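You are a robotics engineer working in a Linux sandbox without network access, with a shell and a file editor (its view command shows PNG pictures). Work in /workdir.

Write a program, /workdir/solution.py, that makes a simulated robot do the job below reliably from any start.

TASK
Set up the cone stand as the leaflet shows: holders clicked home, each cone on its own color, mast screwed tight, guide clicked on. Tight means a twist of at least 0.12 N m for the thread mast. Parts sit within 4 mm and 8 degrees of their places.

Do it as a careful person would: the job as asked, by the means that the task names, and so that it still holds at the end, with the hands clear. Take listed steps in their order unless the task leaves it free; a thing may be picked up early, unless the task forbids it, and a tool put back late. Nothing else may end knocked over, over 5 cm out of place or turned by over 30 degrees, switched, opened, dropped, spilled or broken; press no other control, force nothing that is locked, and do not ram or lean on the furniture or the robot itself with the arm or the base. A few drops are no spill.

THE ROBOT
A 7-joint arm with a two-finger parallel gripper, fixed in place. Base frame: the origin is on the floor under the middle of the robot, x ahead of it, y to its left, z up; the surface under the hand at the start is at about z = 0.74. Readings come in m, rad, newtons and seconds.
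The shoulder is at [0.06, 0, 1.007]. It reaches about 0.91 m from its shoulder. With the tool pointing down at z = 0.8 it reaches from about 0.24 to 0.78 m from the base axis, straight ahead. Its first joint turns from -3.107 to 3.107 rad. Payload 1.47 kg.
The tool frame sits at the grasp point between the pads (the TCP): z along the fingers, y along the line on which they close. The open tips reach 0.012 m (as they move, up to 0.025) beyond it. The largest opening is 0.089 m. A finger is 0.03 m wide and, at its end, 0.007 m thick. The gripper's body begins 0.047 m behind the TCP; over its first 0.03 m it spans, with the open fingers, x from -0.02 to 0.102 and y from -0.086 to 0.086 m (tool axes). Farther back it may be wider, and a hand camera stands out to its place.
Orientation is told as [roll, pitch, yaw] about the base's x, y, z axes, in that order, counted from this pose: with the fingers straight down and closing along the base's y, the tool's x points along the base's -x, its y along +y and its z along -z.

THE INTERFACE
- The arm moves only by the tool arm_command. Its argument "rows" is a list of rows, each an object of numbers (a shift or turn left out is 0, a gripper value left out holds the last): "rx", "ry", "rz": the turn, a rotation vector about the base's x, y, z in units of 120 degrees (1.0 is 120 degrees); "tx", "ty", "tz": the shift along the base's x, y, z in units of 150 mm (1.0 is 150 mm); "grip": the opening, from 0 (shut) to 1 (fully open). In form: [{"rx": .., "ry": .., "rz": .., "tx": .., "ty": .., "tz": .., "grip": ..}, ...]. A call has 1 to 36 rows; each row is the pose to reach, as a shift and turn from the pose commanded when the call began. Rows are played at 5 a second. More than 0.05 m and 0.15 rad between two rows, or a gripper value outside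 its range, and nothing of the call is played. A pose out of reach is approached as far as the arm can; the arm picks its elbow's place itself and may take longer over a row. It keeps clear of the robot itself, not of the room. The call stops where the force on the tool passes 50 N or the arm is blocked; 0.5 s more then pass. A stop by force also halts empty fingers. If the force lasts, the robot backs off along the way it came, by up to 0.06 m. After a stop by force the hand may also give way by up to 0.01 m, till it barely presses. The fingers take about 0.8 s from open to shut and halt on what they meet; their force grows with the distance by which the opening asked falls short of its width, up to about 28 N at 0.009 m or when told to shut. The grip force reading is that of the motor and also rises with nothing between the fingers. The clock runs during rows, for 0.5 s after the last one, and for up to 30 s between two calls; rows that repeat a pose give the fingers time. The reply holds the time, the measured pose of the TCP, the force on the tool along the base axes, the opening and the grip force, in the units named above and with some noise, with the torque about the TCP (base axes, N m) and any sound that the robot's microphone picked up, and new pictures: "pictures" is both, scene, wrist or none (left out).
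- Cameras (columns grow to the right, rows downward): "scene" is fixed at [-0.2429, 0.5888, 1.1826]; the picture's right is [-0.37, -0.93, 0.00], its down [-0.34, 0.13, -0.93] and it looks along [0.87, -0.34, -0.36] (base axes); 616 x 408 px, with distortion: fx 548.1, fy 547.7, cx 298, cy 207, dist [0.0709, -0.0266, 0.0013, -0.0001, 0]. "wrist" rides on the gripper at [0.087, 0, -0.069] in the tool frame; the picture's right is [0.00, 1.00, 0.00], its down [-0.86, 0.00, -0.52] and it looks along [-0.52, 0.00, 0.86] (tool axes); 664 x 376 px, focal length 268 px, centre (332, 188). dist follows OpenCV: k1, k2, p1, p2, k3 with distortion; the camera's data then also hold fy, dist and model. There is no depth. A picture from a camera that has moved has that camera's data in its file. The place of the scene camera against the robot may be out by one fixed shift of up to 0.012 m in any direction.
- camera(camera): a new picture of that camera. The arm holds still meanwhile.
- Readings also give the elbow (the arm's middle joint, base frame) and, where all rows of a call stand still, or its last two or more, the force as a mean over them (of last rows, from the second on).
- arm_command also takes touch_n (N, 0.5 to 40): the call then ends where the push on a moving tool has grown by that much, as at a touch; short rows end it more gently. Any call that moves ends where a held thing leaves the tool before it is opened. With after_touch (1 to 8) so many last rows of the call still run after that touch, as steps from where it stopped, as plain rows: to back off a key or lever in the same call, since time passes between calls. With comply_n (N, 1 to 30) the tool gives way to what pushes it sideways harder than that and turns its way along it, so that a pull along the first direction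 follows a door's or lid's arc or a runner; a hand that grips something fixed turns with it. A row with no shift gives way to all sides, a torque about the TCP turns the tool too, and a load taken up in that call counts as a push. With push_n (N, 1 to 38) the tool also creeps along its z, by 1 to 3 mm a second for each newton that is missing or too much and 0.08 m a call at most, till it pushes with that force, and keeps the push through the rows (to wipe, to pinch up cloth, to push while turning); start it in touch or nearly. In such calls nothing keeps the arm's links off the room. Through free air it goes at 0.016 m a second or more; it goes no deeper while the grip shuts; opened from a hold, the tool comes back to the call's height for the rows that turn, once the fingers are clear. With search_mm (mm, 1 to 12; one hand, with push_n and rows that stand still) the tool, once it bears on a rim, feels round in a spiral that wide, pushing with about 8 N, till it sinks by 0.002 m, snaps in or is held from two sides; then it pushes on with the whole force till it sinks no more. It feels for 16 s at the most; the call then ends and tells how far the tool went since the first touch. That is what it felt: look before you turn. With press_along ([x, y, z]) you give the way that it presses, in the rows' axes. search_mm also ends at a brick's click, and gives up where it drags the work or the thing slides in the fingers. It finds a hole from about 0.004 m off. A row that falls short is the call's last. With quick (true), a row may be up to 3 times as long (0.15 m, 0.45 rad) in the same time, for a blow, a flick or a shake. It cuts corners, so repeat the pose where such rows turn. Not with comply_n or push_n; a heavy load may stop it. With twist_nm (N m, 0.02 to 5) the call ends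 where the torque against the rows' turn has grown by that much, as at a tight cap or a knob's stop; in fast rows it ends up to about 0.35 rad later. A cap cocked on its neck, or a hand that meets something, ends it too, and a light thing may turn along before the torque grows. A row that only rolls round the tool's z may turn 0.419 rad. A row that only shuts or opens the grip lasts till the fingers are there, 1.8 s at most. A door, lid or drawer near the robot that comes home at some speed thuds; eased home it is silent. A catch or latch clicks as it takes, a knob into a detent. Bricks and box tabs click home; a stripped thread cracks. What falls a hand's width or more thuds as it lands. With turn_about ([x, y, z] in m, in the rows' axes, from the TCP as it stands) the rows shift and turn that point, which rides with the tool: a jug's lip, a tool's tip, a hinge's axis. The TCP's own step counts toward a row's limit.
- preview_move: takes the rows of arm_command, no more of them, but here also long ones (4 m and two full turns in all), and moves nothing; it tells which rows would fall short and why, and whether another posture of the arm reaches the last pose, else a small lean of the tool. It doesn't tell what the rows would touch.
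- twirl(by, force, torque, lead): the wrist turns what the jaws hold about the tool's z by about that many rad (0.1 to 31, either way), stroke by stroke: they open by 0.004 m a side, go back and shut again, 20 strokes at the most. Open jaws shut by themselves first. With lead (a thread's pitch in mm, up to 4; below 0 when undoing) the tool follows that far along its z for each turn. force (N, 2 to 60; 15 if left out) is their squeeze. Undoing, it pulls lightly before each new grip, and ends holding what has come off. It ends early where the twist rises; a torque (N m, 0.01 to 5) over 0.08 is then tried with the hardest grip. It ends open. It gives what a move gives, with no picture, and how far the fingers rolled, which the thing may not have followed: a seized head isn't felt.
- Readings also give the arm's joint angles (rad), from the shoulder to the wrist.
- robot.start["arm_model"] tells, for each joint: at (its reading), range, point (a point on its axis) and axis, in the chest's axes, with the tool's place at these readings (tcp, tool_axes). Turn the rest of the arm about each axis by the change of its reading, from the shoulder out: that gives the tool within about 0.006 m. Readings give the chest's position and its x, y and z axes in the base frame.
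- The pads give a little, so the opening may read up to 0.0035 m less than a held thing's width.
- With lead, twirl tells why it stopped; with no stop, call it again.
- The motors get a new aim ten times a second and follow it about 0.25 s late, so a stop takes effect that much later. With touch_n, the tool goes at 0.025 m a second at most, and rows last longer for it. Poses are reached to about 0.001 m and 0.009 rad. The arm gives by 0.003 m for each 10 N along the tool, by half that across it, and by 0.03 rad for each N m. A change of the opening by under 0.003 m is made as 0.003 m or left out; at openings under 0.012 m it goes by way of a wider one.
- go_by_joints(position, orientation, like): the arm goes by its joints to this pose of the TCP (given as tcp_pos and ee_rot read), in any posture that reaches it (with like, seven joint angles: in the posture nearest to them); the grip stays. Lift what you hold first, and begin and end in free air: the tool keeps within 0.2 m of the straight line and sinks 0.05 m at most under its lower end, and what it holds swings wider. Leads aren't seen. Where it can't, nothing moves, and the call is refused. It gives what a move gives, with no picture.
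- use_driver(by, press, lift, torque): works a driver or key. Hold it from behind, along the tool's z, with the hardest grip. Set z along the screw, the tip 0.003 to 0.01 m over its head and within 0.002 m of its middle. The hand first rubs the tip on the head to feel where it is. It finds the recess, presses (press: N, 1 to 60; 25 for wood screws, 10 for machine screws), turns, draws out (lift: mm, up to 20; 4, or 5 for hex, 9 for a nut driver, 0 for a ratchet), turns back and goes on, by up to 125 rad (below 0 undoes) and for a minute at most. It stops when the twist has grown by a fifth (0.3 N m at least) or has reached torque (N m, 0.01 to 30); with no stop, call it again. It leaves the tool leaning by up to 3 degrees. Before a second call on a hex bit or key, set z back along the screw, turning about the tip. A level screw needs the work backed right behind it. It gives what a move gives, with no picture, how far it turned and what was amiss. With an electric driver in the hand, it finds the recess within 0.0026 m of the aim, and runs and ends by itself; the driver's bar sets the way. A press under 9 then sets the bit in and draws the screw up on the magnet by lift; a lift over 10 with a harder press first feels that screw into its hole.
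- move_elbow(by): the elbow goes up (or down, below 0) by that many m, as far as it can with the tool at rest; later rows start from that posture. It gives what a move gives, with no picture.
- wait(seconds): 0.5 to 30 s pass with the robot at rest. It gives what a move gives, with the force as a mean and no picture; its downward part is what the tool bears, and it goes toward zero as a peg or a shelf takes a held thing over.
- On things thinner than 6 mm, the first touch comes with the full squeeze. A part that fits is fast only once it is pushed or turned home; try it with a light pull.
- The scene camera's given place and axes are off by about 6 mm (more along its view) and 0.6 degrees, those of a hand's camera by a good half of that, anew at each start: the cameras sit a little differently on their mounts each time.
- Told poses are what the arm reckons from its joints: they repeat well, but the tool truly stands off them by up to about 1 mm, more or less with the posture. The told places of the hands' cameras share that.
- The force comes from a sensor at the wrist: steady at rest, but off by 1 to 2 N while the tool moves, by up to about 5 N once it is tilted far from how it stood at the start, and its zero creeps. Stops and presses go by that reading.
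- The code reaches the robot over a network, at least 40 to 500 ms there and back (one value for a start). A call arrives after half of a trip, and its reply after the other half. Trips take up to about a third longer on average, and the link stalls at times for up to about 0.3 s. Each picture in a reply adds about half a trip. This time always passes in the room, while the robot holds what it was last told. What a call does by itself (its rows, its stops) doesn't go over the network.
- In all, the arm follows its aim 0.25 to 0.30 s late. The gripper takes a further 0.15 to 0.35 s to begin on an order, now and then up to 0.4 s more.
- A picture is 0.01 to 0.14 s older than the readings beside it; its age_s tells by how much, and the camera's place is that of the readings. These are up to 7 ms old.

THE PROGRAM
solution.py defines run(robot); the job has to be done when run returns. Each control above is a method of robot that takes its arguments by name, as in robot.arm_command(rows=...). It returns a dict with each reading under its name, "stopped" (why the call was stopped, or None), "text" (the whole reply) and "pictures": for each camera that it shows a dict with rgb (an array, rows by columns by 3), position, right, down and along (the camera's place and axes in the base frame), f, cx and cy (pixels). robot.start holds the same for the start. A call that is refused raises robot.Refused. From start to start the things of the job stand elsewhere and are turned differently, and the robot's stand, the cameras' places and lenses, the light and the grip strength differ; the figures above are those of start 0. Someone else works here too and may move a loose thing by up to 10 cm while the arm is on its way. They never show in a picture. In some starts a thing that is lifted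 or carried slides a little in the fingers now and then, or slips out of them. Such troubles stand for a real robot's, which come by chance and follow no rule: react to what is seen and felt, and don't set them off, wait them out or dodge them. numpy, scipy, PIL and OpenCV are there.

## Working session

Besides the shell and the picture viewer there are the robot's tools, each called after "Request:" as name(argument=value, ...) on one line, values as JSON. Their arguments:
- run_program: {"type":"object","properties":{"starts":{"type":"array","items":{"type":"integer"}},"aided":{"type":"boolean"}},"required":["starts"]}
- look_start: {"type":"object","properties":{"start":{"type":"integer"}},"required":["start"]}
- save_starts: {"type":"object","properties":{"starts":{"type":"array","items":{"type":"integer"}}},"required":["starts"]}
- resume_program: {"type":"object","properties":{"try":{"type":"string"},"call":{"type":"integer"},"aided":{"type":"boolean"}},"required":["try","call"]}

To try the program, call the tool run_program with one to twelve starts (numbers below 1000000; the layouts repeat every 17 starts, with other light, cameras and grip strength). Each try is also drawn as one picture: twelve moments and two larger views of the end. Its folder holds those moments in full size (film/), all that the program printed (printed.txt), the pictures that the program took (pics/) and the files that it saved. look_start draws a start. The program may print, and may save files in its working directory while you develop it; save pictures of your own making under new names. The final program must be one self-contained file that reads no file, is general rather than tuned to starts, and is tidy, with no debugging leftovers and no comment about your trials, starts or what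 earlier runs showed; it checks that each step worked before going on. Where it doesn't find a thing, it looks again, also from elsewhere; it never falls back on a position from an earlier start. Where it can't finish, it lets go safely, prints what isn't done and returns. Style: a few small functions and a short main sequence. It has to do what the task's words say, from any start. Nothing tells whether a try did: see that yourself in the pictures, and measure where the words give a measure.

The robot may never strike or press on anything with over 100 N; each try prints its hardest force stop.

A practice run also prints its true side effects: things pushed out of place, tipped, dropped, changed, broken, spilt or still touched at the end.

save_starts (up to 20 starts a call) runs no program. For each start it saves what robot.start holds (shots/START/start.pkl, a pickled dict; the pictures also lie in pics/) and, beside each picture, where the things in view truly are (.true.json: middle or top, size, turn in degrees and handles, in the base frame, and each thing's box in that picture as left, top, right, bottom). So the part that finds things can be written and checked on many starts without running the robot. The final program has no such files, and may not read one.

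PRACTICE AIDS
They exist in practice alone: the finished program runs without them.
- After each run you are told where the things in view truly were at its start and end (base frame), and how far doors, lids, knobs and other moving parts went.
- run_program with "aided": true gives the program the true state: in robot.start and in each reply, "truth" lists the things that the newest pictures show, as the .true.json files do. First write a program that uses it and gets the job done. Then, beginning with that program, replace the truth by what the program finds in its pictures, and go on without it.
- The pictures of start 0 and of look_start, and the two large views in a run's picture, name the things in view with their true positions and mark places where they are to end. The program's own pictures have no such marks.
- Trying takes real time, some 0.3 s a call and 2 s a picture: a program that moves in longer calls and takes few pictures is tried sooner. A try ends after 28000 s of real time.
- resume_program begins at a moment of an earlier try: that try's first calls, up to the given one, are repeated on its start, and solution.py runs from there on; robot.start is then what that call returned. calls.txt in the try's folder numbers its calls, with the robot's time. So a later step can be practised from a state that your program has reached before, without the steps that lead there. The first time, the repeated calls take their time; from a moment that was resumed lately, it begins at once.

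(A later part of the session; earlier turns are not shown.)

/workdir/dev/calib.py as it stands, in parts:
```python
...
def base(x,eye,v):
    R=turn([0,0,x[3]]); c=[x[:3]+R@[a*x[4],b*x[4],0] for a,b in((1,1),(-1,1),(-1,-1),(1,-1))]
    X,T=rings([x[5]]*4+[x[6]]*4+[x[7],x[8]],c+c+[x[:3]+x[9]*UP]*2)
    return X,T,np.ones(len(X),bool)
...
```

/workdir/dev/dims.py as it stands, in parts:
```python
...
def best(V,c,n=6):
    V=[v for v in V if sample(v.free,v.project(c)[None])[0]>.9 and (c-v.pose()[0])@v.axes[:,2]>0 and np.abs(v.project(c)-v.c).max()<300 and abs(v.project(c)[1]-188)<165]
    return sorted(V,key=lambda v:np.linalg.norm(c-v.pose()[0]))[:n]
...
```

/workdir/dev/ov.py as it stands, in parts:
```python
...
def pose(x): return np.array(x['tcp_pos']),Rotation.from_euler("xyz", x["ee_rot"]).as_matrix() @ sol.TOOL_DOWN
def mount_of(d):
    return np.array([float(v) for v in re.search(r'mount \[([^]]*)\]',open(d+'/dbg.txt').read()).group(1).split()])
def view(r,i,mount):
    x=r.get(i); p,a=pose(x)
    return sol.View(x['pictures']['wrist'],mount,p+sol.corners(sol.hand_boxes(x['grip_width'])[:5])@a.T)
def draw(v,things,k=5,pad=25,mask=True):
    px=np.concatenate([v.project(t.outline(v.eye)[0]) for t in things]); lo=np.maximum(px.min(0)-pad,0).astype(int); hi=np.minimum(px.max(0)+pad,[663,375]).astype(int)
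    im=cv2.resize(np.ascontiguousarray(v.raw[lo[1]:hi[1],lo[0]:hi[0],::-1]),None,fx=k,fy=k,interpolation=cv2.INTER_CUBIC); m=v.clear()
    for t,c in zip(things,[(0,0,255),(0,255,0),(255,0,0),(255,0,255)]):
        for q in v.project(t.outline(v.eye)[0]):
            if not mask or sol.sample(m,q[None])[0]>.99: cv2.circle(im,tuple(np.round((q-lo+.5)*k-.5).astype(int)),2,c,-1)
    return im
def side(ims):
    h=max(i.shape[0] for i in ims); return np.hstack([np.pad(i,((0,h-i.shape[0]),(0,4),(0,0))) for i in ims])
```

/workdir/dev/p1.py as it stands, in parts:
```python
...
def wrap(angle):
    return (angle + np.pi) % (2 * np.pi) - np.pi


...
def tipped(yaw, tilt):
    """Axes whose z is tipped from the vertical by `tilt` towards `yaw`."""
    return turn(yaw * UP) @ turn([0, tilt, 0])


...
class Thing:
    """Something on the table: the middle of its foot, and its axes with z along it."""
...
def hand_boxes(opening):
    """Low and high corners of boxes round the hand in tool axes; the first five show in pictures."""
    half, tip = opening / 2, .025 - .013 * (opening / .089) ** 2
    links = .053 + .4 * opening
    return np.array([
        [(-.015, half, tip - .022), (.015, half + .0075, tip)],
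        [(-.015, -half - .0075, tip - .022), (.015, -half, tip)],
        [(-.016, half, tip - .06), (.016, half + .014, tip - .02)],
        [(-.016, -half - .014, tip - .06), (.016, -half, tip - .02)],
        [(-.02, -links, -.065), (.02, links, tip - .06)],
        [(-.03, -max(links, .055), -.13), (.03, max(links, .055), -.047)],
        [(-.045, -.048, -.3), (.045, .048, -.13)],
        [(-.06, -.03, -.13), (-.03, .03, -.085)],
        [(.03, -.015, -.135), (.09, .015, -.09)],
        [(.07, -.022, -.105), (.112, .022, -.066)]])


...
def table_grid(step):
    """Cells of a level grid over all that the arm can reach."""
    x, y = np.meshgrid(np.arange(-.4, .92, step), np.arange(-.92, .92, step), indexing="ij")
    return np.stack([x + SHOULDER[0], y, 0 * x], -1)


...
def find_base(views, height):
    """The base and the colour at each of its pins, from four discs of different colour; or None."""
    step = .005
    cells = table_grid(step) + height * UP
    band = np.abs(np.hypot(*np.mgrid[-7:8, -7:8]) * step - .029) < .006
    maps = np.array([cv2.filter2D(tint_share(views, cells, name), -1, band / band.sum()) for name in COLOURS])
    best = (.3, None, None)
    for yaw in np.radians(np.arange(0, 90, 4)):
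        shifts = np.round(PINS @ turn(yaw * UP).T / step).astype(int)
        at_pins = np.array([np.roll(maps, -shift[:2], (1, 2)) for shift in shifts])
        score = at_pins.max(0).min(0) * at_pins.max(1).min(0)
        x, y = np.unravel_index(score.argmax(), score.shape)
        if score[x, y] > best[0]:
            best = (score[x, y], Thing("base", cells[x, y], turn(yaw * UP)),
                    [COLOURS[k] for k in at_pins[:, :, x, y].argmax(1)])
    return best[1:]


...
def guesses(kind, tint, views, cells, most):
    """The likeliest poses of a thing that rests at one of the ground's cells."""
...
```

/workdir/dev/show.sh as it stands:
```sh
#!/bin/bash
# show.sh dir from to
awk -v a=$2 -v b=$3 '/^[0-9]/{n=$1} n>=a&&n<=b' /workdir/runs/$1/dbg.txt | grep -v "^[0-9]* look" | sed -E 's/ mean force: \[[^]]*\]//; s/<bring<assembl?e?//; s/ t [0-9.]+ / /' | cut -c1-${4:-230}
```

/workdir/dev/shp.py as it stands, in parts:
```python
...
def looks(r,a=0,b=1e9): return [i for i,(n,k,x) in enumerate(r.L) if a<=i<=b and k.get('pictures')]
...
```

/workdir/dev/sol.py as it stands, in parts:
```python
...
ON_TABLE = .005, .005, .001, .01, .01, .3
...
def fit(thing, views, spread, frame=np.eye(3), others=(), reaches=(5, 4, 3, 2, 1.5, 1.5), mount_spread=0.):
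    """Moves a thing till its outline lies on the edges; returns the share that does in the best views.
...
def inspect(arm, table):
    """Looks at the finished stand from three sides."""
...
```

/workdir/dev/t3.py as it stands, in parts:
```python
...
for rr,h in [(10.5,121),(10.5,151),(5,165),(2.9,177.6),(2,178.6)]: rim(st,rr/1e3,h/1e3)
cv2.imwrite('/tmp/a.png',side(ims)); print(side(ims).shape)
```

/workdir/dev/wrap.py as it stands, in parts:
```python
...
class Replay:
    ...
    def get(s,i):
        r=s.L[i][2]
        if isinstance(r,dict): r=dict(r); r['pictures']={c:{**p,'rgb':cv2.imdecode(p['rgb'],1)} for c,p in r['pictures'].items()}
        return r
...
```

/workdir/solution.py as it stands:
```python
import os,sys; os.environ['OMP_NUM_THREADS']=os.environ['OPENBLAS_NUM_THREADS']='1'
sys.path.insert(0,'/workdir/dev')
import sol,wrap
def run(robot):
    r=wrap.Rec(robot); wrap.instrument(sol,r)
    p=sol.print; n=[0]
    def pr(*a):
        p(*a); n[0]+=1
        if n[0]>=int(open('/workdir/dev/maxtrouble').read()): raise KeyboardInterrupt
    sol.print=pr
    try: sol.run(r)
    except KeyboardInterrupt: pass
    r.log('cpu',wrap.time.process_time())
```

```bash
cd /workdir/dev; ./show.sh 028_start18 74 84 200; echo; ./show.sh 028_start20 322 392 200 | cut -c1-200; python3 - <<'E'
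import wrap
r=wrap.Replay('/workdir/runs/028_start17'); print(r.get(530)['text']); print(r.L[530][1])
E
```

```text
75 travel 14  [0.5305, 0.1598, 0.8435] F [0.4, -0.2, 0.1] w 0.0317 27.8 q357 [ 1.2 -0.7  0.5]
    fit measure_held holder [0.5316 0.16   0.8154] d [0.6 0.2 0.2] turn 0.2 tilt 0.2 q 1.00
    fit line_up base [0.5307 0.2343 0.7563] d [0.1 0.7 0. ] turn 0.0 tilt 0.0 q 0.89
77 move<line_up<insert 4  [0.5294, 0.1611, 0.8237] F [0.2, 0.0, 0.2] w 0.0317 27.4 q357 [ 1.1 -0.7  0.5]
    fit measure_held holder [0.5302 0.1611 0.7958] d [-0.3 -0.3  0.1] turn 0.1 tilt 0.1 q 1.00
    fit line_up base [0.5305 0.2342 0.7563] d [-0.3 -0.2  0. ] turn 0.0 tilt 0.0 q 0.93
79 feel<insert 32 {'touch_n': 10} [0.5298, 0.16, 0.8063] F [-0.8, -0.7, 3.2] w 0.0317 27.8 q357 [ 1.1 -0.7  0.6] stopped in row 18: TOUCH
80 feel<press 35 {'touch_n': 28} [0.5301, 0.1605, 0.7952] F [-1.3, -0.7, -1.0] w 0.0307 28.2 q357 [ 1.  -0.8  0.6] stopped in row 18: TOUCH
81 feel<press 32 {'touch_n': 36} [0.5306, 0.1606, 0.7821] F [0.7, 0.0, -0.6] w 0.0304 27.6 q357 [ 1.  -0.8  0.6] heard: snap stops so far: 1, the hardest at 62 N stopped in row 26: the force on the to
82 grip<let_go 2  [0.5311, 0.1606, 0.7816] F [0.4, 0.0, 0.2] w 0.0449 0.1 q357 [ 1.  -0.8  0.6] stops so far: 1, the hardest at 62 N
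83 move<let_go 7  [0.5322, 0.1611, 0.8512] F [0.1, 0.1, 0.3] w 0.0449 0.0 q357 [ 1.2 -0.6  0.5] stops so far: 1, the hardest at 62 N
    fit sits holder [0.5302 0.1603 0.7577] d [-0.2 -0.3  1.4] turn 0.3 tilt 0.3 q 0.91

322 feel<press 24 {'touch_n': 28} [0.4783, 0.1408, 0.9505] F [-2.9, -1.2, 2.6] w 0.0176 28.1 q357 [0.1 0.  0.1] heard: snap stopped in row 24: TOUCH
323 grip<let_go 2  [0.4782, 0.1408, 0.9504] F [0.5, -0.3, -0.1] w 0.0312 0.1 q357 [0.1 0.  0.1]
324 move<let_go 7  [0.4782, 0.1418, 1.0199] F [0.5, -0.1, -0.3] w 0.0312 0.0 q357 [0.1 0.  0.1]
    fit sits guide [0.4755 0.1404 0.9233] d [ 0.2 -0.3  0.6] turn 0.9 tilt 0.9 q 0.74
327 rise_clear<inspect 9  [0.4788, 0.1423, 1.0793] F [0.4, -0.3, -0.1] w 0.0312 0.0 q357 [0.1 0.  0.1]
328 jump<rise_clear<inspect 0  [0.5145, 0.1544, 1.06] F [-1.3, 1.1, 0.7] w 0.0312 0.1 q357 [ 0.6  0.4 -0.3]
330 travel<inspect 27  [0.3664, 0.2708, 1.0601] F [0.8, -2.2, -1.5] w 0.0312 0.0 q357 [ 1.4 -0.4  1.9]
331 travel<inspect 4  [0.3653, 0.2715, 1.0274] F [0.9, -2.2, -1.3] w 0.0312 0.0 q357 [ 1.4 -0.4  1.9]
334 travel<inspect 25  [0.3144, 0.086, 1.0278] F [-3.1, 1.6, 1.6] w 0.0312 0.0 q357 [-0.4 -0.9  0.6]
337 travel<inspect 25  [0.4676, -0.0286, 1.0278] F [-4.5, 4.1, 4.9] w 0.0312 0.2 q357 [-1.1 -0.7 -1. ]
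    fit sits guide [0.4761 0.1403 0.9209] d [ 0.8 -0.4 -1.8] turn 0.2 tilt 0.2 q 0.79
    fit sits mast [0.477  0.1402 0.7538] d [ 1.7 -0.6 -4.4] turn 0.4 tilt 0.4 q 0.58
    fit sits yellow cone [0.402  0.14   0.7546] d [ 0.3 -1.7 -3.2] turn 0.7 tilt 0.7 q 0.77
    fit sits green cone [0.4775 0.2136 0.7541] d [ 1.3 -0.6 -3.6] turn 0.4 tilt 0.4 q 0.76
    fit sits red cone [0.5502 0.1388 0.7539] d [ 1.4 -1.  -3.8] turn 0.6 tilt 0.6 q 0.67
    fit sits blue cone [0.4748 0.0669 0.7545] d [ 0.4 -0.3 -3.2] turn 0.3 tilt 0.3 q 0.79
  PRINT Looking again: not every part shows in its place.
339 grip<let_go<free_hand 2  [0.4676, -0.0295, 1.028] F [-4.4, 4.2, 5.1] w 0.0452 0.0 q357 [-1.1 -0.7 -1. ]
340 move<let_go<free_hand 7  [0.4661, -0.0602, 1.0914] F [-4.4, 4.1, 5.1] w 0.0452 0.1 q357 [-1.  -0.6 -1. ]
342 rise_clear<survey 7  [0.4661, -0.0601, 1.0913] F [-4.4, 4.3, 5.0] w 0.0452 0.1 q357 [-1.  -0.6 -1. ]
343 jump<rise_clear<survey 0  [0.5347, -0.0708, 1.0595] F [-0.3, 0.0, -0.5] w 0.0452 0.1 q357 [ 0.6  0.4 -0.3]
344 grip<survey 2  [0.5351, -0.0708, 1.0601] F [-0.5, 0.0, -0.6] w 0.0 22.5 q357 [ 0.6  0.4 -0.3]
346 travel<sight_base<survey 7  [0.5351, -0.0708, 1.0601] F [-0.5, 0.0, -0.6] w 0.0 21.7 q357 [ 0.6  0.4 -0.3]
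349 travel<survey 17  [0.4335, 0.1921, 1.0601] F [-0.6, 0.5, 0.4] w 0.0 21.9 q357 [ 0.7  0.5 -0.4]
352 travel<survey 14  [0.4193, -0.009, 1.0599] F [-0.2, -0.3, -0.4] w 0.0 22.0 q357 [ 0.3  0.2 -0.2]
355 travel<survey 13  [0.5984, -0.0404, 1.0595] F [-0.2, -0.1, -0.3] w 0.0 22.2 q357 [ 0.4  0.1 -0. ]
358 travel<survey 14  [0.754, 0.0875, 1.0604] F [-0.8, 0.4, -0.2] w 0.0 21.7 q357 [ 0.4 -0.3  0.1]
361 travel<survey 13  [0.6742, 0.2413, 1.0602] F [-3.3, 1.8, 2.1] w 0.0 22.3 q357 [ 0.4 -0.4  0.4]
364 travel<survey 12  [0.6645, 0.3116, 1.0602] F [-1.3, 0.9, 0.7] w 0.0 22.0 q357 [ 0.6 -0.3  0.2]
367 travel<survey 12  [0.6138, 0.3591, 1.0599] F [-3.8, 2.6, 2.9] w 0.0 22.3 q357 [ 0.5 -0.6  0.5]
370 travel<survey 13  [0.5349, 0.514, 1.0599] F [-1.7, 1.2, 1.2] w 0.0 21.7 q357 [ 0.7 -0.4  0.2]
373 travel<survey 14  [0.3405, 0.4616, 1.0602] F [-1.8, 1.2, 1.3] w 0.0 21.9 q357 [ 0.9  0.2 -0.1]
376 travel<survey 13  [0.2621, 0.2981, 1.0601] F [-1.1, 1.2, 1.2] w 0.0 22.0 q357 [ 0.5  0.5 -0.4]
    fit survey base [0.4748 0.1418 0.7577] d [-0.2 -3.2  0. ] turn 0.0 tilt 0.0 q 0.53
    fit sits guide [0.4748 0.1405 0.923 ] d [ 0.  -1.3  0.3] turn 0.1 tilt 0.1 q 0.76
    fit sits mast [0.4747 0.1415 0.7566] d [-0.  -0.4 -1.6] turn 0.3 tilt 0.3 q 0.70
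    fit sits yellow cone [0.4012 0.1419 0.7578] d [-0.  -1.9  0.1] turn 0.5 tilt 0.5 q 0.74
    fit sits green cone [0.4756 0.2137 0.7577] d [-1.1 -1.7 -0. ] turn 0.2 tilt 0.2 q 0.81
    fit sits red cone [0.5489 0.1399 0.7573] d [ 0.6  0.  -0.4] turn 0.3 tilt 0.3 q 0.80
    fit sits blue cone [0.4735 0.0675 0.7578] d [ 0.7 -0.8  0.1] turn 0.5 tilt 0.5 q 0.81
  SURVEY None cpu 2 mount [ 0.0039  0.0026  0.0002 -0.0016 -0.0015 -0.    ] [('cone', 'blue'), ('cone', 'green'), ('cone', 'red'), ('cone', 'yellow'), ('guide', None), ('holder', 'blue'), ('holder', '
378 grip<reach_for<tighten<assemble 2  [0.2621, 0.2981, 1.0601] F [-1.1, 1.1, 1.2] w 0.036 0.0 q357 [ 0.5  0.5 -0.4]
380 travel<reach_for<tighten<assemble 20  [0.4746, 0.1418, 0.9821] F [0.1, -0.2, 0.0] w 0.036 0.2 q357 [ 0.5  0.1 -0.1]
    fit spot_it mast [0.4761 0.141  0.7622] d [ 1.4 -0.8  0. ] turn 0.6 tilt 0.6 q 0.64
382 move<reach_for<tighten<assemble 4  [0.4769, 0.1418, 0.967] F [0.1, -0.2, 0.0] w 0.036 0.1 q357 [ 0.5  0.1 -0. ]
383 feel<reach_for<tighten<assemble 17 {'touch_n': 5} [0.4774, 0.1417, 0.95] F [-0.3, -0.3, 0.8] w 0.036 0.0 q357 [ 0.5  0.  -0. ] stopped in row 8: TOUCH
  PRINT Looking again: the hand touched something on its way to the mast.
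384 grip<let_go<free_hand 2  [0.4774, 0.1416, 0.95] F [0.4, -0.3, -0.1] w 0.05 0.1 q357 [ 0.5  0.  -0. ]
385 move<let_go<free_hand 7  [0.4774, 0.1414, 1.0198] F [0.4, -0.4, 0.1] w 0.05 0.2 q357 [ 0.4  0.1 -0.1]
387 rise_clear<survey 9  [0.4773, 0.1412, 1.0794] F [0.6, -0.4, 0.0] w 0.05 0.1 q357 [ 0.4  0.1 -0.1]
388 jump<rise_clear<survey 0  [0.5148, 0.1538, 1.0604] F [-1.6, 1.0, 0.5] w 0.05 0.1 q357 [ 0.6  0.4 -0.3]
389 grip<survey 2  [0.5147, 0.1538, 1.0602] F [-1.5, 1.0, 0.5] w 0.0 19.6 q357 [ 0.6  0.4 -0.3]
391 travel<sight_base<survey 7  [0.5148, 0.1537, 1.0602] F [-1.3, 1.0, 0.7] w 0.0 19.5 q357 [ 0.6  0.4 -0.3]
time: 1417.2
tcp_pos: [0.5503, 0.4258, 0.9948]
ee_rot: [0.002, -0.021, -2.361]
ft_force: [-0.6, -0.2, 0.2]
mean force: [-0.68, -0.33, 0.62]
moment: [0.07, -0.1, 0.0]
grip_width: 0.0313
finger_force: 0.1
joint angles: [0.604, 0.717, 0.213, 0.944, -0.143, 1.511, -0.003]
elbow: [0.2441, 0.1409, 1.1941]
joints allow a turn about the tool's z of: [3.316, -3.142]
chest position: [-0.0001, -0.0, 1.0069]
chest axes: [[1.0, 0.0, 0.0], [0.0, 1.0, 0.0], [0.0, 0.0, 1.0]]
{'rows': [{'tx': 0.0013251468197594818, 'ty': 0.0024910956853777906, 'tz': 0.09333327499997528, 'rx': 0.0, 'ry': 0.0, 'rz': 0.0}, {'tx': 0.0014242991783416001, 'ty': 0.002523617850678228, 'tz': 0.18666654999995055, 'rx': 0.0, 'ry': 0.0, 'rz': 0.0}, {'tx': 0.0015234515369229782, 'ty': 0.002556140015978666, 'tz': 0.2799998249999251, 'rx': 0.0, 'ry': 0.0, 'rz': 0.0}, {'tx': 0.0016226038955050963, 'ty': 0.002588662181279104, 'tz': 0.3733330999999011, 'rx': 0.0, 'ry': 0.0, 'rz': 0.0}, {'tx': 0.0017217562540864744, 'ty': 0.0026211843465795415, 'tz': 0.4666663749998756, 'rx': 0.0, 'ry': 0.0, 'rz': 0.0}, {'tx': 0.0017217562540864744, 'ty': 0.0026211843465795415, 'tz': 0.4666663749998756, 'rx': 0.0, 'ry': 0.0, 'rz':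 0.0}, {'tx': 0.0017217562540864744, 'ty': 0.0026211843465795415, 'tz': 0.4666663749998756, 'rx': 0.0, 'ry': 0.0, 'rz': 0.0}]}
```

```bash
cd /workdir/dev; ./show.sh 028_start23 124 133 200; echo ....; ./show.sh 028_start23 186 196 200;  echo ....; ./show.sh 028_start23 246 252 200; echo ....; ./show.sh 028_start23 304 312 200; echo ....;  ./show.sh 028_start23 343 348 200; echo ....; ./show.sh 028_start23 448 460 200
```

```text
    fit measure_held holder [0.6933 0.324  0.8155] d [ 0.5 -0.5 -0.9] turn 0.5 tilt 0.9 q 0.92
    fit line_up base [0.6183 0.3216 0.7573] d [-0.5 -0.5  0. ] turn 0.0 tilt 0.0 q 0.96
125 move<line_up<insert 4  [0.6896, 0.3228, 0.8257] F [-0.1, 0.2, -1.0] w 0.0328 28.0 q357 [ 0.3 -0.3  0.1]
    fit measure_held holder [0.692  0.3233 0.7969] d [ 0.2 -0.4  0.8] turn 0.4 tilt 0.5 q 0.94
    fit line_up base [0.6181 0.3217 0.7573] d [-0.2  0.   0. ] turn 0.0 tilt 0.0 q 0.94
127 feel<insert 32 {'touch_n': 10} [0.6896, 0.3229, 0.8078] F [-0.9, -0.3, 1.2] w 0.0328 27.6 q357 [ 0.3 -0.3  0.1] stopped in row 20: TOUCH
128 feel<press 35 {'touch_n': 28} [0.6908, 0.3234, 0.7841] F [1.4, 1.2, 0.7] w 0.0323 28.2 q357 [ 0.3 -0.3  0.1] stopped in row 34: TOUCH
129 feel<press 22 {'touch_n': 36} [0.6911, 0.3237, 0.7841] F [-11.8, -7.9, 29.4] w 0.0323 27.8 q357 [ 0.3 -0.3  0.1]
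130 grip<let_go 2  [0.6912, 0.3237, 0.7841] F [-0.1, 0.5, -0.9] w 0.0464 0.1 q357 [ 0.3 -0.3  0.1]
131 move<let_go 7  [0.6832, 0.3195, 0.8299] F [-0.8, 0.3, -0.8] w 0.0464 0.1 q357 [ 0.3 -0.3  0.1]
  PRINT Looking again: the arm did not arrive (None).
132 grip<let_go<free_hand 2  [0.6832, 0.3196, 0.8299] F [-0.2, 0.6, -0.9] w 0.0605 0.1 q357 [ 0.3 -0.3  0.1]
133 move<let_go<free_hand 7  [0.6767, 0.3158, 0.8996] F [-0.6, 0.2, -0.9] w 0.0605 0.0 q357 [ 0.3 -0.2  0.1]
....
186 move<lift<take<turn_over 6  [0.5103, 0.4317, 0.8191] F [0.2, 1.2, -1.1] w 0.0328 27.7 q357 [ 0.6 -0.5  0.2]
188 travel<turn_over 27  [0.3655, 0.349, 0.7988] F [-0.1, 1.0, -1.1] w 0.0328 27.6 q357 [-0.8 -0.   0.7]
189 feel<turn_over 28 {'touch_n': 3} [0.3651, 0.3495, 0.7678] F [0.1, 0.8, -0.5] w 0.0328 27.5 q357 [-0.7  0.   0.7] stopped in row 25: TOUCH
190 grip<let_go<turn_over 2  [0.3651, 0.3495, 0.7678] F [0.0, 0.8, -1.3] w 0.0464 0.1 q357 [-0.7  0.   0.7]
191 move<let_go<turn_over 7  [0.3404, 0.3246, 0.8282] F [0.1, 1.4, -1.1] w 0.0464 0.1 q357 [-0.9 -0.1  0.6]
192 grip<reach_for<take 2  [0.3404, 0.3247, 0.8281] F [0.3, 1.3, -1.1] w 0.0464 0.1 q357 [-0.9 -0.1  0.6]
194 travel<reach_for<take 17  [0.3663, 0.351, 0.8441] F [0.3, 1.0, -1.2] w 0.0464 0.0 q357 [-2.  -0.5  0.7]
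    fit spot_it holder [0.3645 0.343  0.7403] d [-3.4 -9.2  0.1] turn 0.3 tilt 0.3 q 0.37
  PRINT Looking again: the holder is not where it was.
196 grip<let_go<free_hand 2  [0.3663, 0.3509, 0.8441] F [0.2, 0.9, -1.0] w 0.0605 0.0 q357 [-2.  -0.5  0.7]
....
246 move<line_up<insert 4  [0.6158, 0.3957, 0.8244] F [0.3, 1.2, -1.0] w 0.0328 28.0 q357 [ 0.1 -0.1  0.1]
    fit measure_held holder [0.6165 0.3952 0.7961] d [ 0.4 -0.3  0.3] turn 0.1 tilt 0.4 q 0.96
    fit line_up base [0.6178 0.3218 0.7573] d [-0.1 -0.2  0. ] turn 0.0 tilt 0.0 q 0.98
248 feel<insert 32 {'touch_n': 10} [0.6155, 0.3953, 0.8069] F [-1.0, 0.1, 1.7] w 0.0328 28.2 q357 [ 0.1 -0.1  0.1] stopped in row 19: TOUCH
249 feel<press 35 {'touch_n': 28} [0.6203, 0.3981, 0.7817] F [-4.8, -4.9, 26.3] w 0.0328 28.0 q357 [ 0.1 -0.1  0.1]
250 grip<let_go 2  [0.6203, 0.398, 0.782] F [0.3, 1.1, -0.9] w 0.0464 0.1 q357 [ 0.1 -0.1  0.1]
251 move<let_go 7  [0.6153, 0.3951, 0.8298] F [0.2, 1.1, -0.8] w 0.0464 0.0 q357 [ 0.1 -0.1  0.1]
  PRINT Looking again: the arm did not arrive (None).
252 grip<let_go<free_hand 2  [0.6153, 0.3951, 0.8296] F [0.3, 1.0, -1.0] w 0.0605 0.1 q357 [ 0.1 -0.1  0.1]
....
304 move<reach_for<take<turn_over 3  [0.4313, 0.5217, 0.827] F [0.1, 1.3, -1.0] w 0.0464 0.0 q357 [ 0.6 -0.5  0. ]
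305 feel<reach_for<take<turn_over 17 {'touch_n': 5} [0.4316, 0.522, 0.7667] F [0.4, 1.3, -1.0] w 0.0464 0.1 q357 [ 0.5 -0.5  0.1]
306 grip<take<turn_over 2  [0.4317, 0.5221, 0.7671] F [0.6, 1.3, -0.7] w 0.0328 28.2 q357 [ 0.5 -0.5  0.1]
307 move<lift<take<turn_over 6  [0.4318, 0.522, 0.8172] F [0.3, 1.1, -1.0] w 0.0328 27.9 q357 [ 0.6 -0.5  0. ]
309 travel<turn_over 24  [0.5129, 0.4794, 0.8166] F [0.8, 1.3, -0.6] w 0.0 22.1 q357 [ 0.2 -0.2  1.7] stopped in row 21: the held thing left the tool; the commanded pose is now the measured one
  PRINT Looking again: the holder is no longer in the hand.
311 rise_clear<survey 18  [0.4935, 0.4584, 1.08] F [0.3, 1.3, -0.6] w 0.0 21.8 q357 [ 0.2 -0.1  1.6]
312 jump<rise_clear<survey 0  [0.3895, 0.3488, 1.0601] F [0.2, 1.5, -0.6] w 0.0 22.7 q357 [ 0.5  0.3 -0.2]
....
345 travel<survey 13  [0.331, 0.2372, 1.0605] F [0.2, 1.5, -0.8] w 0.0 22.0 q357 [ 0.3  0.3 -0.2]
    fit survey base [0.6179 0.3216 0.7573] d [-2.1 -3.4  0. ] turn 0.0 tilt 0.0 q 0.90
    fit sits blue cone [0.6191 0.2467 0.7637] d [-0.5 -1.4  6.5] turn 1.4 tilt 1.4 q 0.42
    fit sits holder [0.616  0.3954 0.7569] d [-0.2  0.3 -0.4] turn 0.6 tilt 0.6 q 0.89
    fit sits holder [0.6914 0.3235 0.757 ] d [-0.   0.2 -0.2] turn 0.4 tilt 0.4 q 0.88
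    fit sits holder [0.6196 0.2484 0.7574] d [0.  0.3 0.1] turn 0.4 tilt 0.4 q 0.89
  SURVEY None cpu 12 mount [ 0.0017 -0.0011 -0.0024 -0.0037  0.003  -0.0024] [('holder', 'blue'), ('holder', 'green'), ('holder', 'red')] leaflet [0.7572 0.6123 0.8753] spots 294
      blue cone [0.402 0.423 0.775] 0
      red cone [0.637 0.531 0.775] 0
      green cone [0.518 0.195 0.775] 0
      yellow cone [0.448 0.265 0.775] 0
      mast [0.816 0.267 0.88 ] 0
      guide [0.699 0.113 0.76 ] 0
  PRINT Looking again: no loose holder was found.
348 rise_clear<survey 7  [0.331, 0.237, 1.0799] F [0.1, 1.6, -1.3] w 0.0 22.5 q357 [ 0.3  0.3 -0.2]
....
449 travel<reach_for<take 17  [0.6345, 0.5275, 0.8842] F [0.6, 1.4, -0.7] w 0.0611 0.1 q357 [ 0.4 -0.4  0.1]
    fit spot_it red cone [0.6378 0.5301 0.7396] d [ 0.1 -0.8 -0.3] turn 0.3 tilt 0.2 q 0.93
451 move<reach_for<take 3  [0.6347, 0.5269, 0.868] F [0.3, 0.8, -0.7] w 0.0611 0.1 q357 [ 0.4 -0.4  0.1]
452 feel<reach_for<take 17 {'touch_n': 5} [0.6345, 0.526, 0.8081] F [0.5, 1.2, -0.3] w 0.0611 0.1 q357 [ 0.4 -0.4  0.2]
453 grip<take 2  [0.6344, 0.5261, 0.8086] F [0.7, 1.0, -0.6] w 0.0461 27.8 q357 [ 0.4 -0.4  0.2]
454 move<lift<take 6  [0.6349, 0.5259, 0.8585] F [0.4, 1.5, -1.5] w 0.0461 28.0 q357 [ 0.4 -0.4  0.1]
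456 travel 16  [0.6868, 0.3211, 0.8906] F [0.5, 1.3, -1.0] w 0.0461 27.5 q357 [ 0.4 -0.4  0.2]
    fit measure_held red cone [0.6926 0.3231 0.8222] d [ 1.3 -0.3  0.7] turn 0.6 tilt 0.7 q 0.87
    fit line_up base [0.6178 0.3216 0.7573] d [0. 0. 0.] turn 0.0 tilt 0.0 q 0.00
  PRINT Looking again: the base is not where it was.
cpu 83.488550115
```

```bash
cd /workdir/dev; cat > pics.py <<'E'
import sys; from shp import *
ims=[]
for a in sys.argv[1:]:
    d,i=a.split(':'); r=Replay('/workdir/runs/'+d); i=int(i); L=looks(r,0,i); im=np.ascontiguousarray(r.get(L[-1])['pictures']['wrist']['rgb'][...,::-1]); cv2.putText(im,f'{d}:{L[-1]}',(5,15),0,.5,(0,0,255),1); ims.append(im)
if len(ims)%2: ims.append(ims[0]*0)
cv2.imwrite('/tmp/a.png',np.vstack([np.hstack(ims[k:k+2]) for k in range(0,len(ims),2)]))
E
python3 pics.py 028_start17:120 028_start23:195 028_start23:457 028_start20:338; ./show.sh 028_start17 150 160 | grep -A12 SURVEY;  ./show.sh 028_start23 225 235 | grep -A12 SURVEY; ./show.sh 028_start23 375 390 | grep -A12 SURVEY
```

```text
  SURVEY None cpu 12 mount [ 0.0028 -0.0016  0.0002 -0.0017 -0.0039  0.0066] [] leaflet [0.7852 0.4858 0.8751] spots 185
      blue cone [0.519 0.618 0.776] 0
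      red cone [0.32  0.516 0.775] 0
      green cone [0.529 0.146 0.775] 0
      yellow cone [0.717 0.082 0.775] 0
      mast [0.66  0.158 0.88 ] 0
      guide [0.681 0.3   0.76 ] 0
      holder [0.386 0.35  0.756] 99
      holder [0.357 0.297 0.755] 99
      holder [0.455 0.148 0.754] 99
      holder [0.5   0.252 0.754] 99
160 grip<reach_for<take<turn_over 2  [0.2347, 0.3147, 1.0598] F [-0.4, -0.1, -0.2] w 0.0457 0.0 q357 [ 0.5  0.5 -0.4]
  SURVEY None cpu 11 mount [ 0.0017 -0.0011 -0.0024 -0.0037  0.003  -0.0024] [('holder', 'blue'), ('holder', 'red')] leaflet [0.7572 0.6123 0.8753] spots 284
      blue cone [0.402 0.423 0.775] 0
      red cone [0.638 0.531 0.775] 0
      green cone [0.518 0.195 0.775] 0
      yellow cone [0.448 0.265 0.775] 0
      mast [0.816 0.267 0.88 ] 0
      guide [0.699 0.113 0.76 ] 0
      holder [0.432 0.521 0.755] 99
      holder [0.365 0.34  0.757] 0
235 grip<reach_for<take 2  [0.2923, 0.2752, 1.0601] F [0.5, 1.0, -0.7] w 0.0461 0.1 q357 [ 0.3  0.3 -0.3]
  SURVEY None cpu 11 mount [ 0.0017 -0.0011 -0.0024 -0.0037  0.003  -0.0024] [('holder', 'blue'), ('holder', 'green'), ('holder', 'red')] leaflet [0.7572 0.6123 0.8753] spots 308
      blue cone [0.402 0.423 0.775] 0
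      red cone [0.638 0.531 0.775] 0
      green cone [0.518 0.195 0.775] 0
      yellow cone [0.448 0.265 0.775] 0
      mast [0.816 0.267 0.88 ] 0
      guide [0.699 0.112 0.76 ] 0
      holder [0.522 0.445 0.755] 99
384 grip<reach_for<take<turn_over 2  [0.2486, 0.3069, 1.06] F [0.1, 1.0, -0.4] w 0.0456 0.1 q357 [ 0.5  0.4 -0.4]
386 travel<reach_for<take<turn_over 26  [0.5224, 0.4459, 0.8417] F [0.3, 1.5, -0.4] w 0.0456 0.1 q357 [ 0.6 -0.4  0.4]
    fit spot_it holder [0.5355 0.4546 0.7569] d [-0.7  0.1 -0.5] turn 0.5 tilt 99.0 q 0.94
388 move<reach_for<take<turn_over 4  [0.522, 0.446, 0.8268] F [0.3, 1.0, -0.4] w 0.0456 0.0 q357 [ 0.6 -0.4  0.4]
389 feel<reach_for<take<turn_over 18 {'touch_n': 5} [0.5224, 0.4454, 0.7663] F [0.3, 1.2, -0.7] w 0.0456 0.0 q357 [ 0.5 -0.5  0.5]
```

View /tmp/a.png

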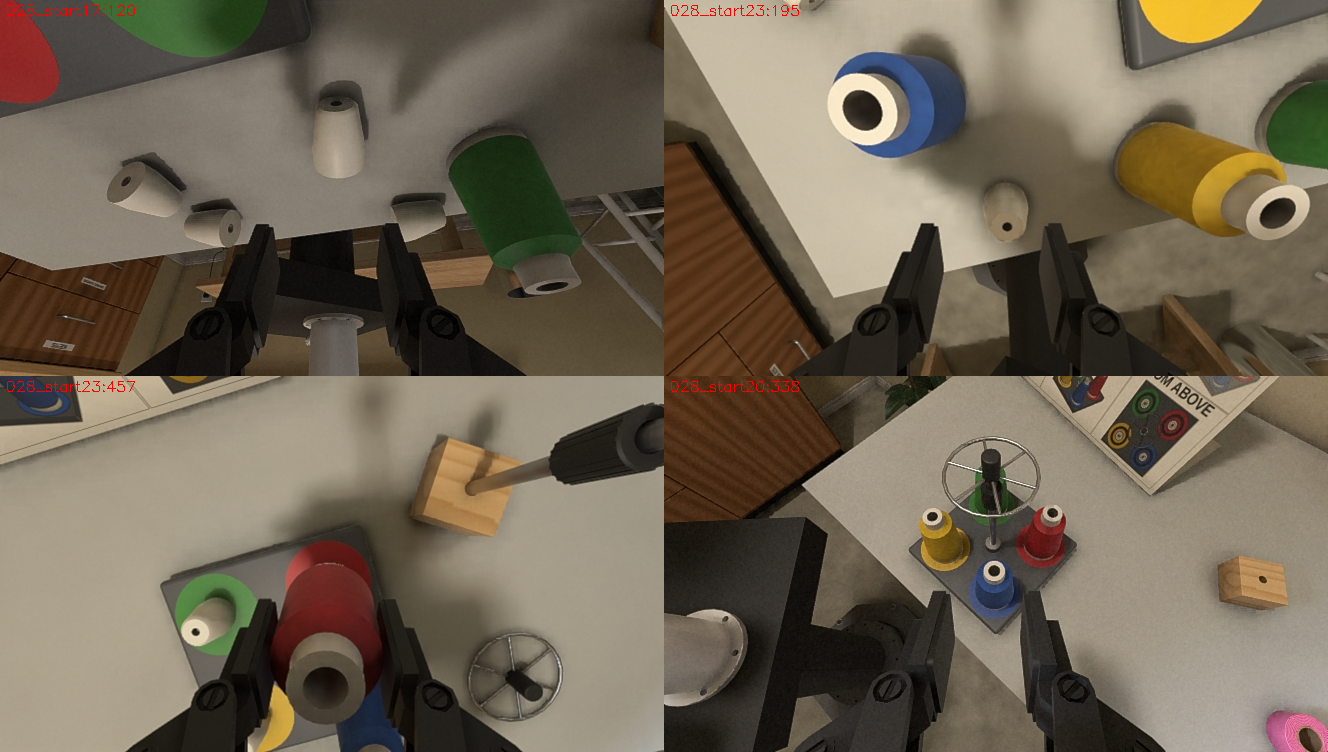

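```bash
cd /workdir/dev; cat > t5.py <<'E'
from shp import *
d='/workdir/runs/028_start17'; r=Replay(d); m=mount_of(d)
v=view(r,120,m)
cells=table_grid(.004).reshape(-1,3); cells=cells[np.linalg.norm(cells[:,:2]-[.49,.25],axis=1)<.05]; cells[:,2]=.74
G=guesses('holder','pale',[v],cells,6)
for s,t in G: q=fit(t,[v],ON_TABLE); print(round(s,2),round(q,2),t.foot,t.axis)
for i in 107,111,112: p,a=pose(r.get(i)); print(i,p,a[:,2],a[:,0])
d='/workdir/runs/028_start20'; r=Replay(d); m=mount_of(d)
import inspect
src=inspect.getsource(find_base).replace('best = (.3','best = (0').replace('return best[1:]','return best'); exec(src)
for a,b in (349,377),(392,416),(420,445):
    V=[view(r,i,m) for i in looks(r,a,b)]; s,base,c=find_base(V,.7577); print(len(V),s,base.foot,c,[round(find_base([v],.7577)[0],2) for v in V])
E
python3 t5.py
```

```text
0.52 0.5 [0.4884 0.2454 0.7588] [ 0.8981  0.4047 -0.1722]
0.47 0.37 [0.4907 0.2438 0.7596] [ 0.8036  0.5684 -0.1766]
0.46 0.47 [0.5038 0.2519 0.7396] [-0.0004  0.0016  1.    ]
0.45 0.36 [0.5086 0.2568 0.7794] [ 0.0015  0.0012 -1.    ]
0.36 0.41 [0.5319 0.2839 0.7576] [ 0.2668 -0.9479 -0.1738]
0.36 0.33 [0.519 0.287 0.758] [ 0.7526 -0.6353 -0.1731]
107 [0.5726 0.2448 0.7685] [ 0.1111 -0.1672 -0.9796] [ 0.5662 -0.7995  0.2006]
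111 [0.4932 0.2542 0.7685] [ 0.1701  0.1047 -0.9798] [0.8496 0.4882 0.1996]
112 [0.4932 0.2543 0.7685] [ 0.1701  0.1047 -0.9798] [0.8496 0.4882 0.1996]
10 0.47106305 [0.475  0.145  0.7577] ['green', 'yellow', 'blue', 'red'] [np.float32(0.22), np.float32(0.43), np.float32(0.37), np.float32(0.0), np.float32(0.02), np.float32(0.01), np.float32(0.01), np.float32(0.01), np.float32(0.06), np.float32(0.67)]
7 0.49374434 [0.475  0.145  0.7577] ['green', 'yellow', 'blue', 'red'] [np.float32(0.02), np.float32(0.2), np.float32(0.26), 0, 0, 0, 0]
7 0.25226665 [0.48   0.135  0.7577] ['green', 'yellow', 'blue', 'red'] [0, 0, 0, np.float32(0.25), 0, np.float32(0.02), 0]
```

```bash
cd /workdir/dev; ls -ld --time-style=full-iso ../runs/028*/dbg.txt ../runs/028*/solution.py | cut -c30-; cat > t5.py <<'E'
from shp import *
ims=[]
for d,i,t in ('028_start17',120,Thing('holder',np.array([0.4884,0.2454,0.7585]),tipped(.42,np.radians(100)))),('028_start17',120,Thing('holder',np.array([0.4818,0.2477,0.7585]),tipped(.52,np.radians(100)))),('028_start23',195,Thing('holder',np.array([0.365,0.340,0.7403]))):
    d='/workdir/runs/'+d; r=Replay(d); m=mount_of(d); v=view(r,i,m); ims.append(draw(v,[t],k=5,pad=18)); print(fit(t,[v],ON_TABLE),t.foot)
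cv2.imwrite('/tmp/a.png',side(ims))
E
python3 t5.py
```

```text
3 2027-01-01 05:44:23.445363145 +0000 ../runs/028_start17/dbg.txt
8 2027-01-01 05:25:15.721328065 +0000 ../runs/028_start17/solution.py
8 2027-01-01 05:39:32.463886319 +0000 ../runs/028_start18/dbg.txt
8 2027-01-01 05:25:27.865780971 +0000 ../runs/028_start18/solution.py
9 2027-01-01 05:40:33.797214182 +0000 ../runs/028_start20/dbg.txt
8 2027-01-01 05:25:15.420069003 +0000 ../runs/028_start20/solution.py
0 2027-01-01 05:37:01.698076485 +0000 ../runs/028_start21/dbg.txt
8 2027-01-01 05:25:27.787422955 +0000 ../runs/028_start21/solution.py
8 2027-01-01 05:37:32.957207572 +0000 ../runs/028_start22/dbg.txt
8 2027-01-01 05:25:15.426256182 +0000 ../runs/028_start22/solution.py
9 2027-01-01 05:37:55.861208409 +0000 ../runs/028_start23/dbg.txt
8 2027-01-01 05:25:15.722604805 +0000 ../runs/028_start23/solution.py
0.4750878264306252 [0.4884 0.2452 0.7588]
0.24803631751416946 [0.4819 0.2459 0.7582]
0.8631336886944193 [0.3652 0.3388 0.7401]
```

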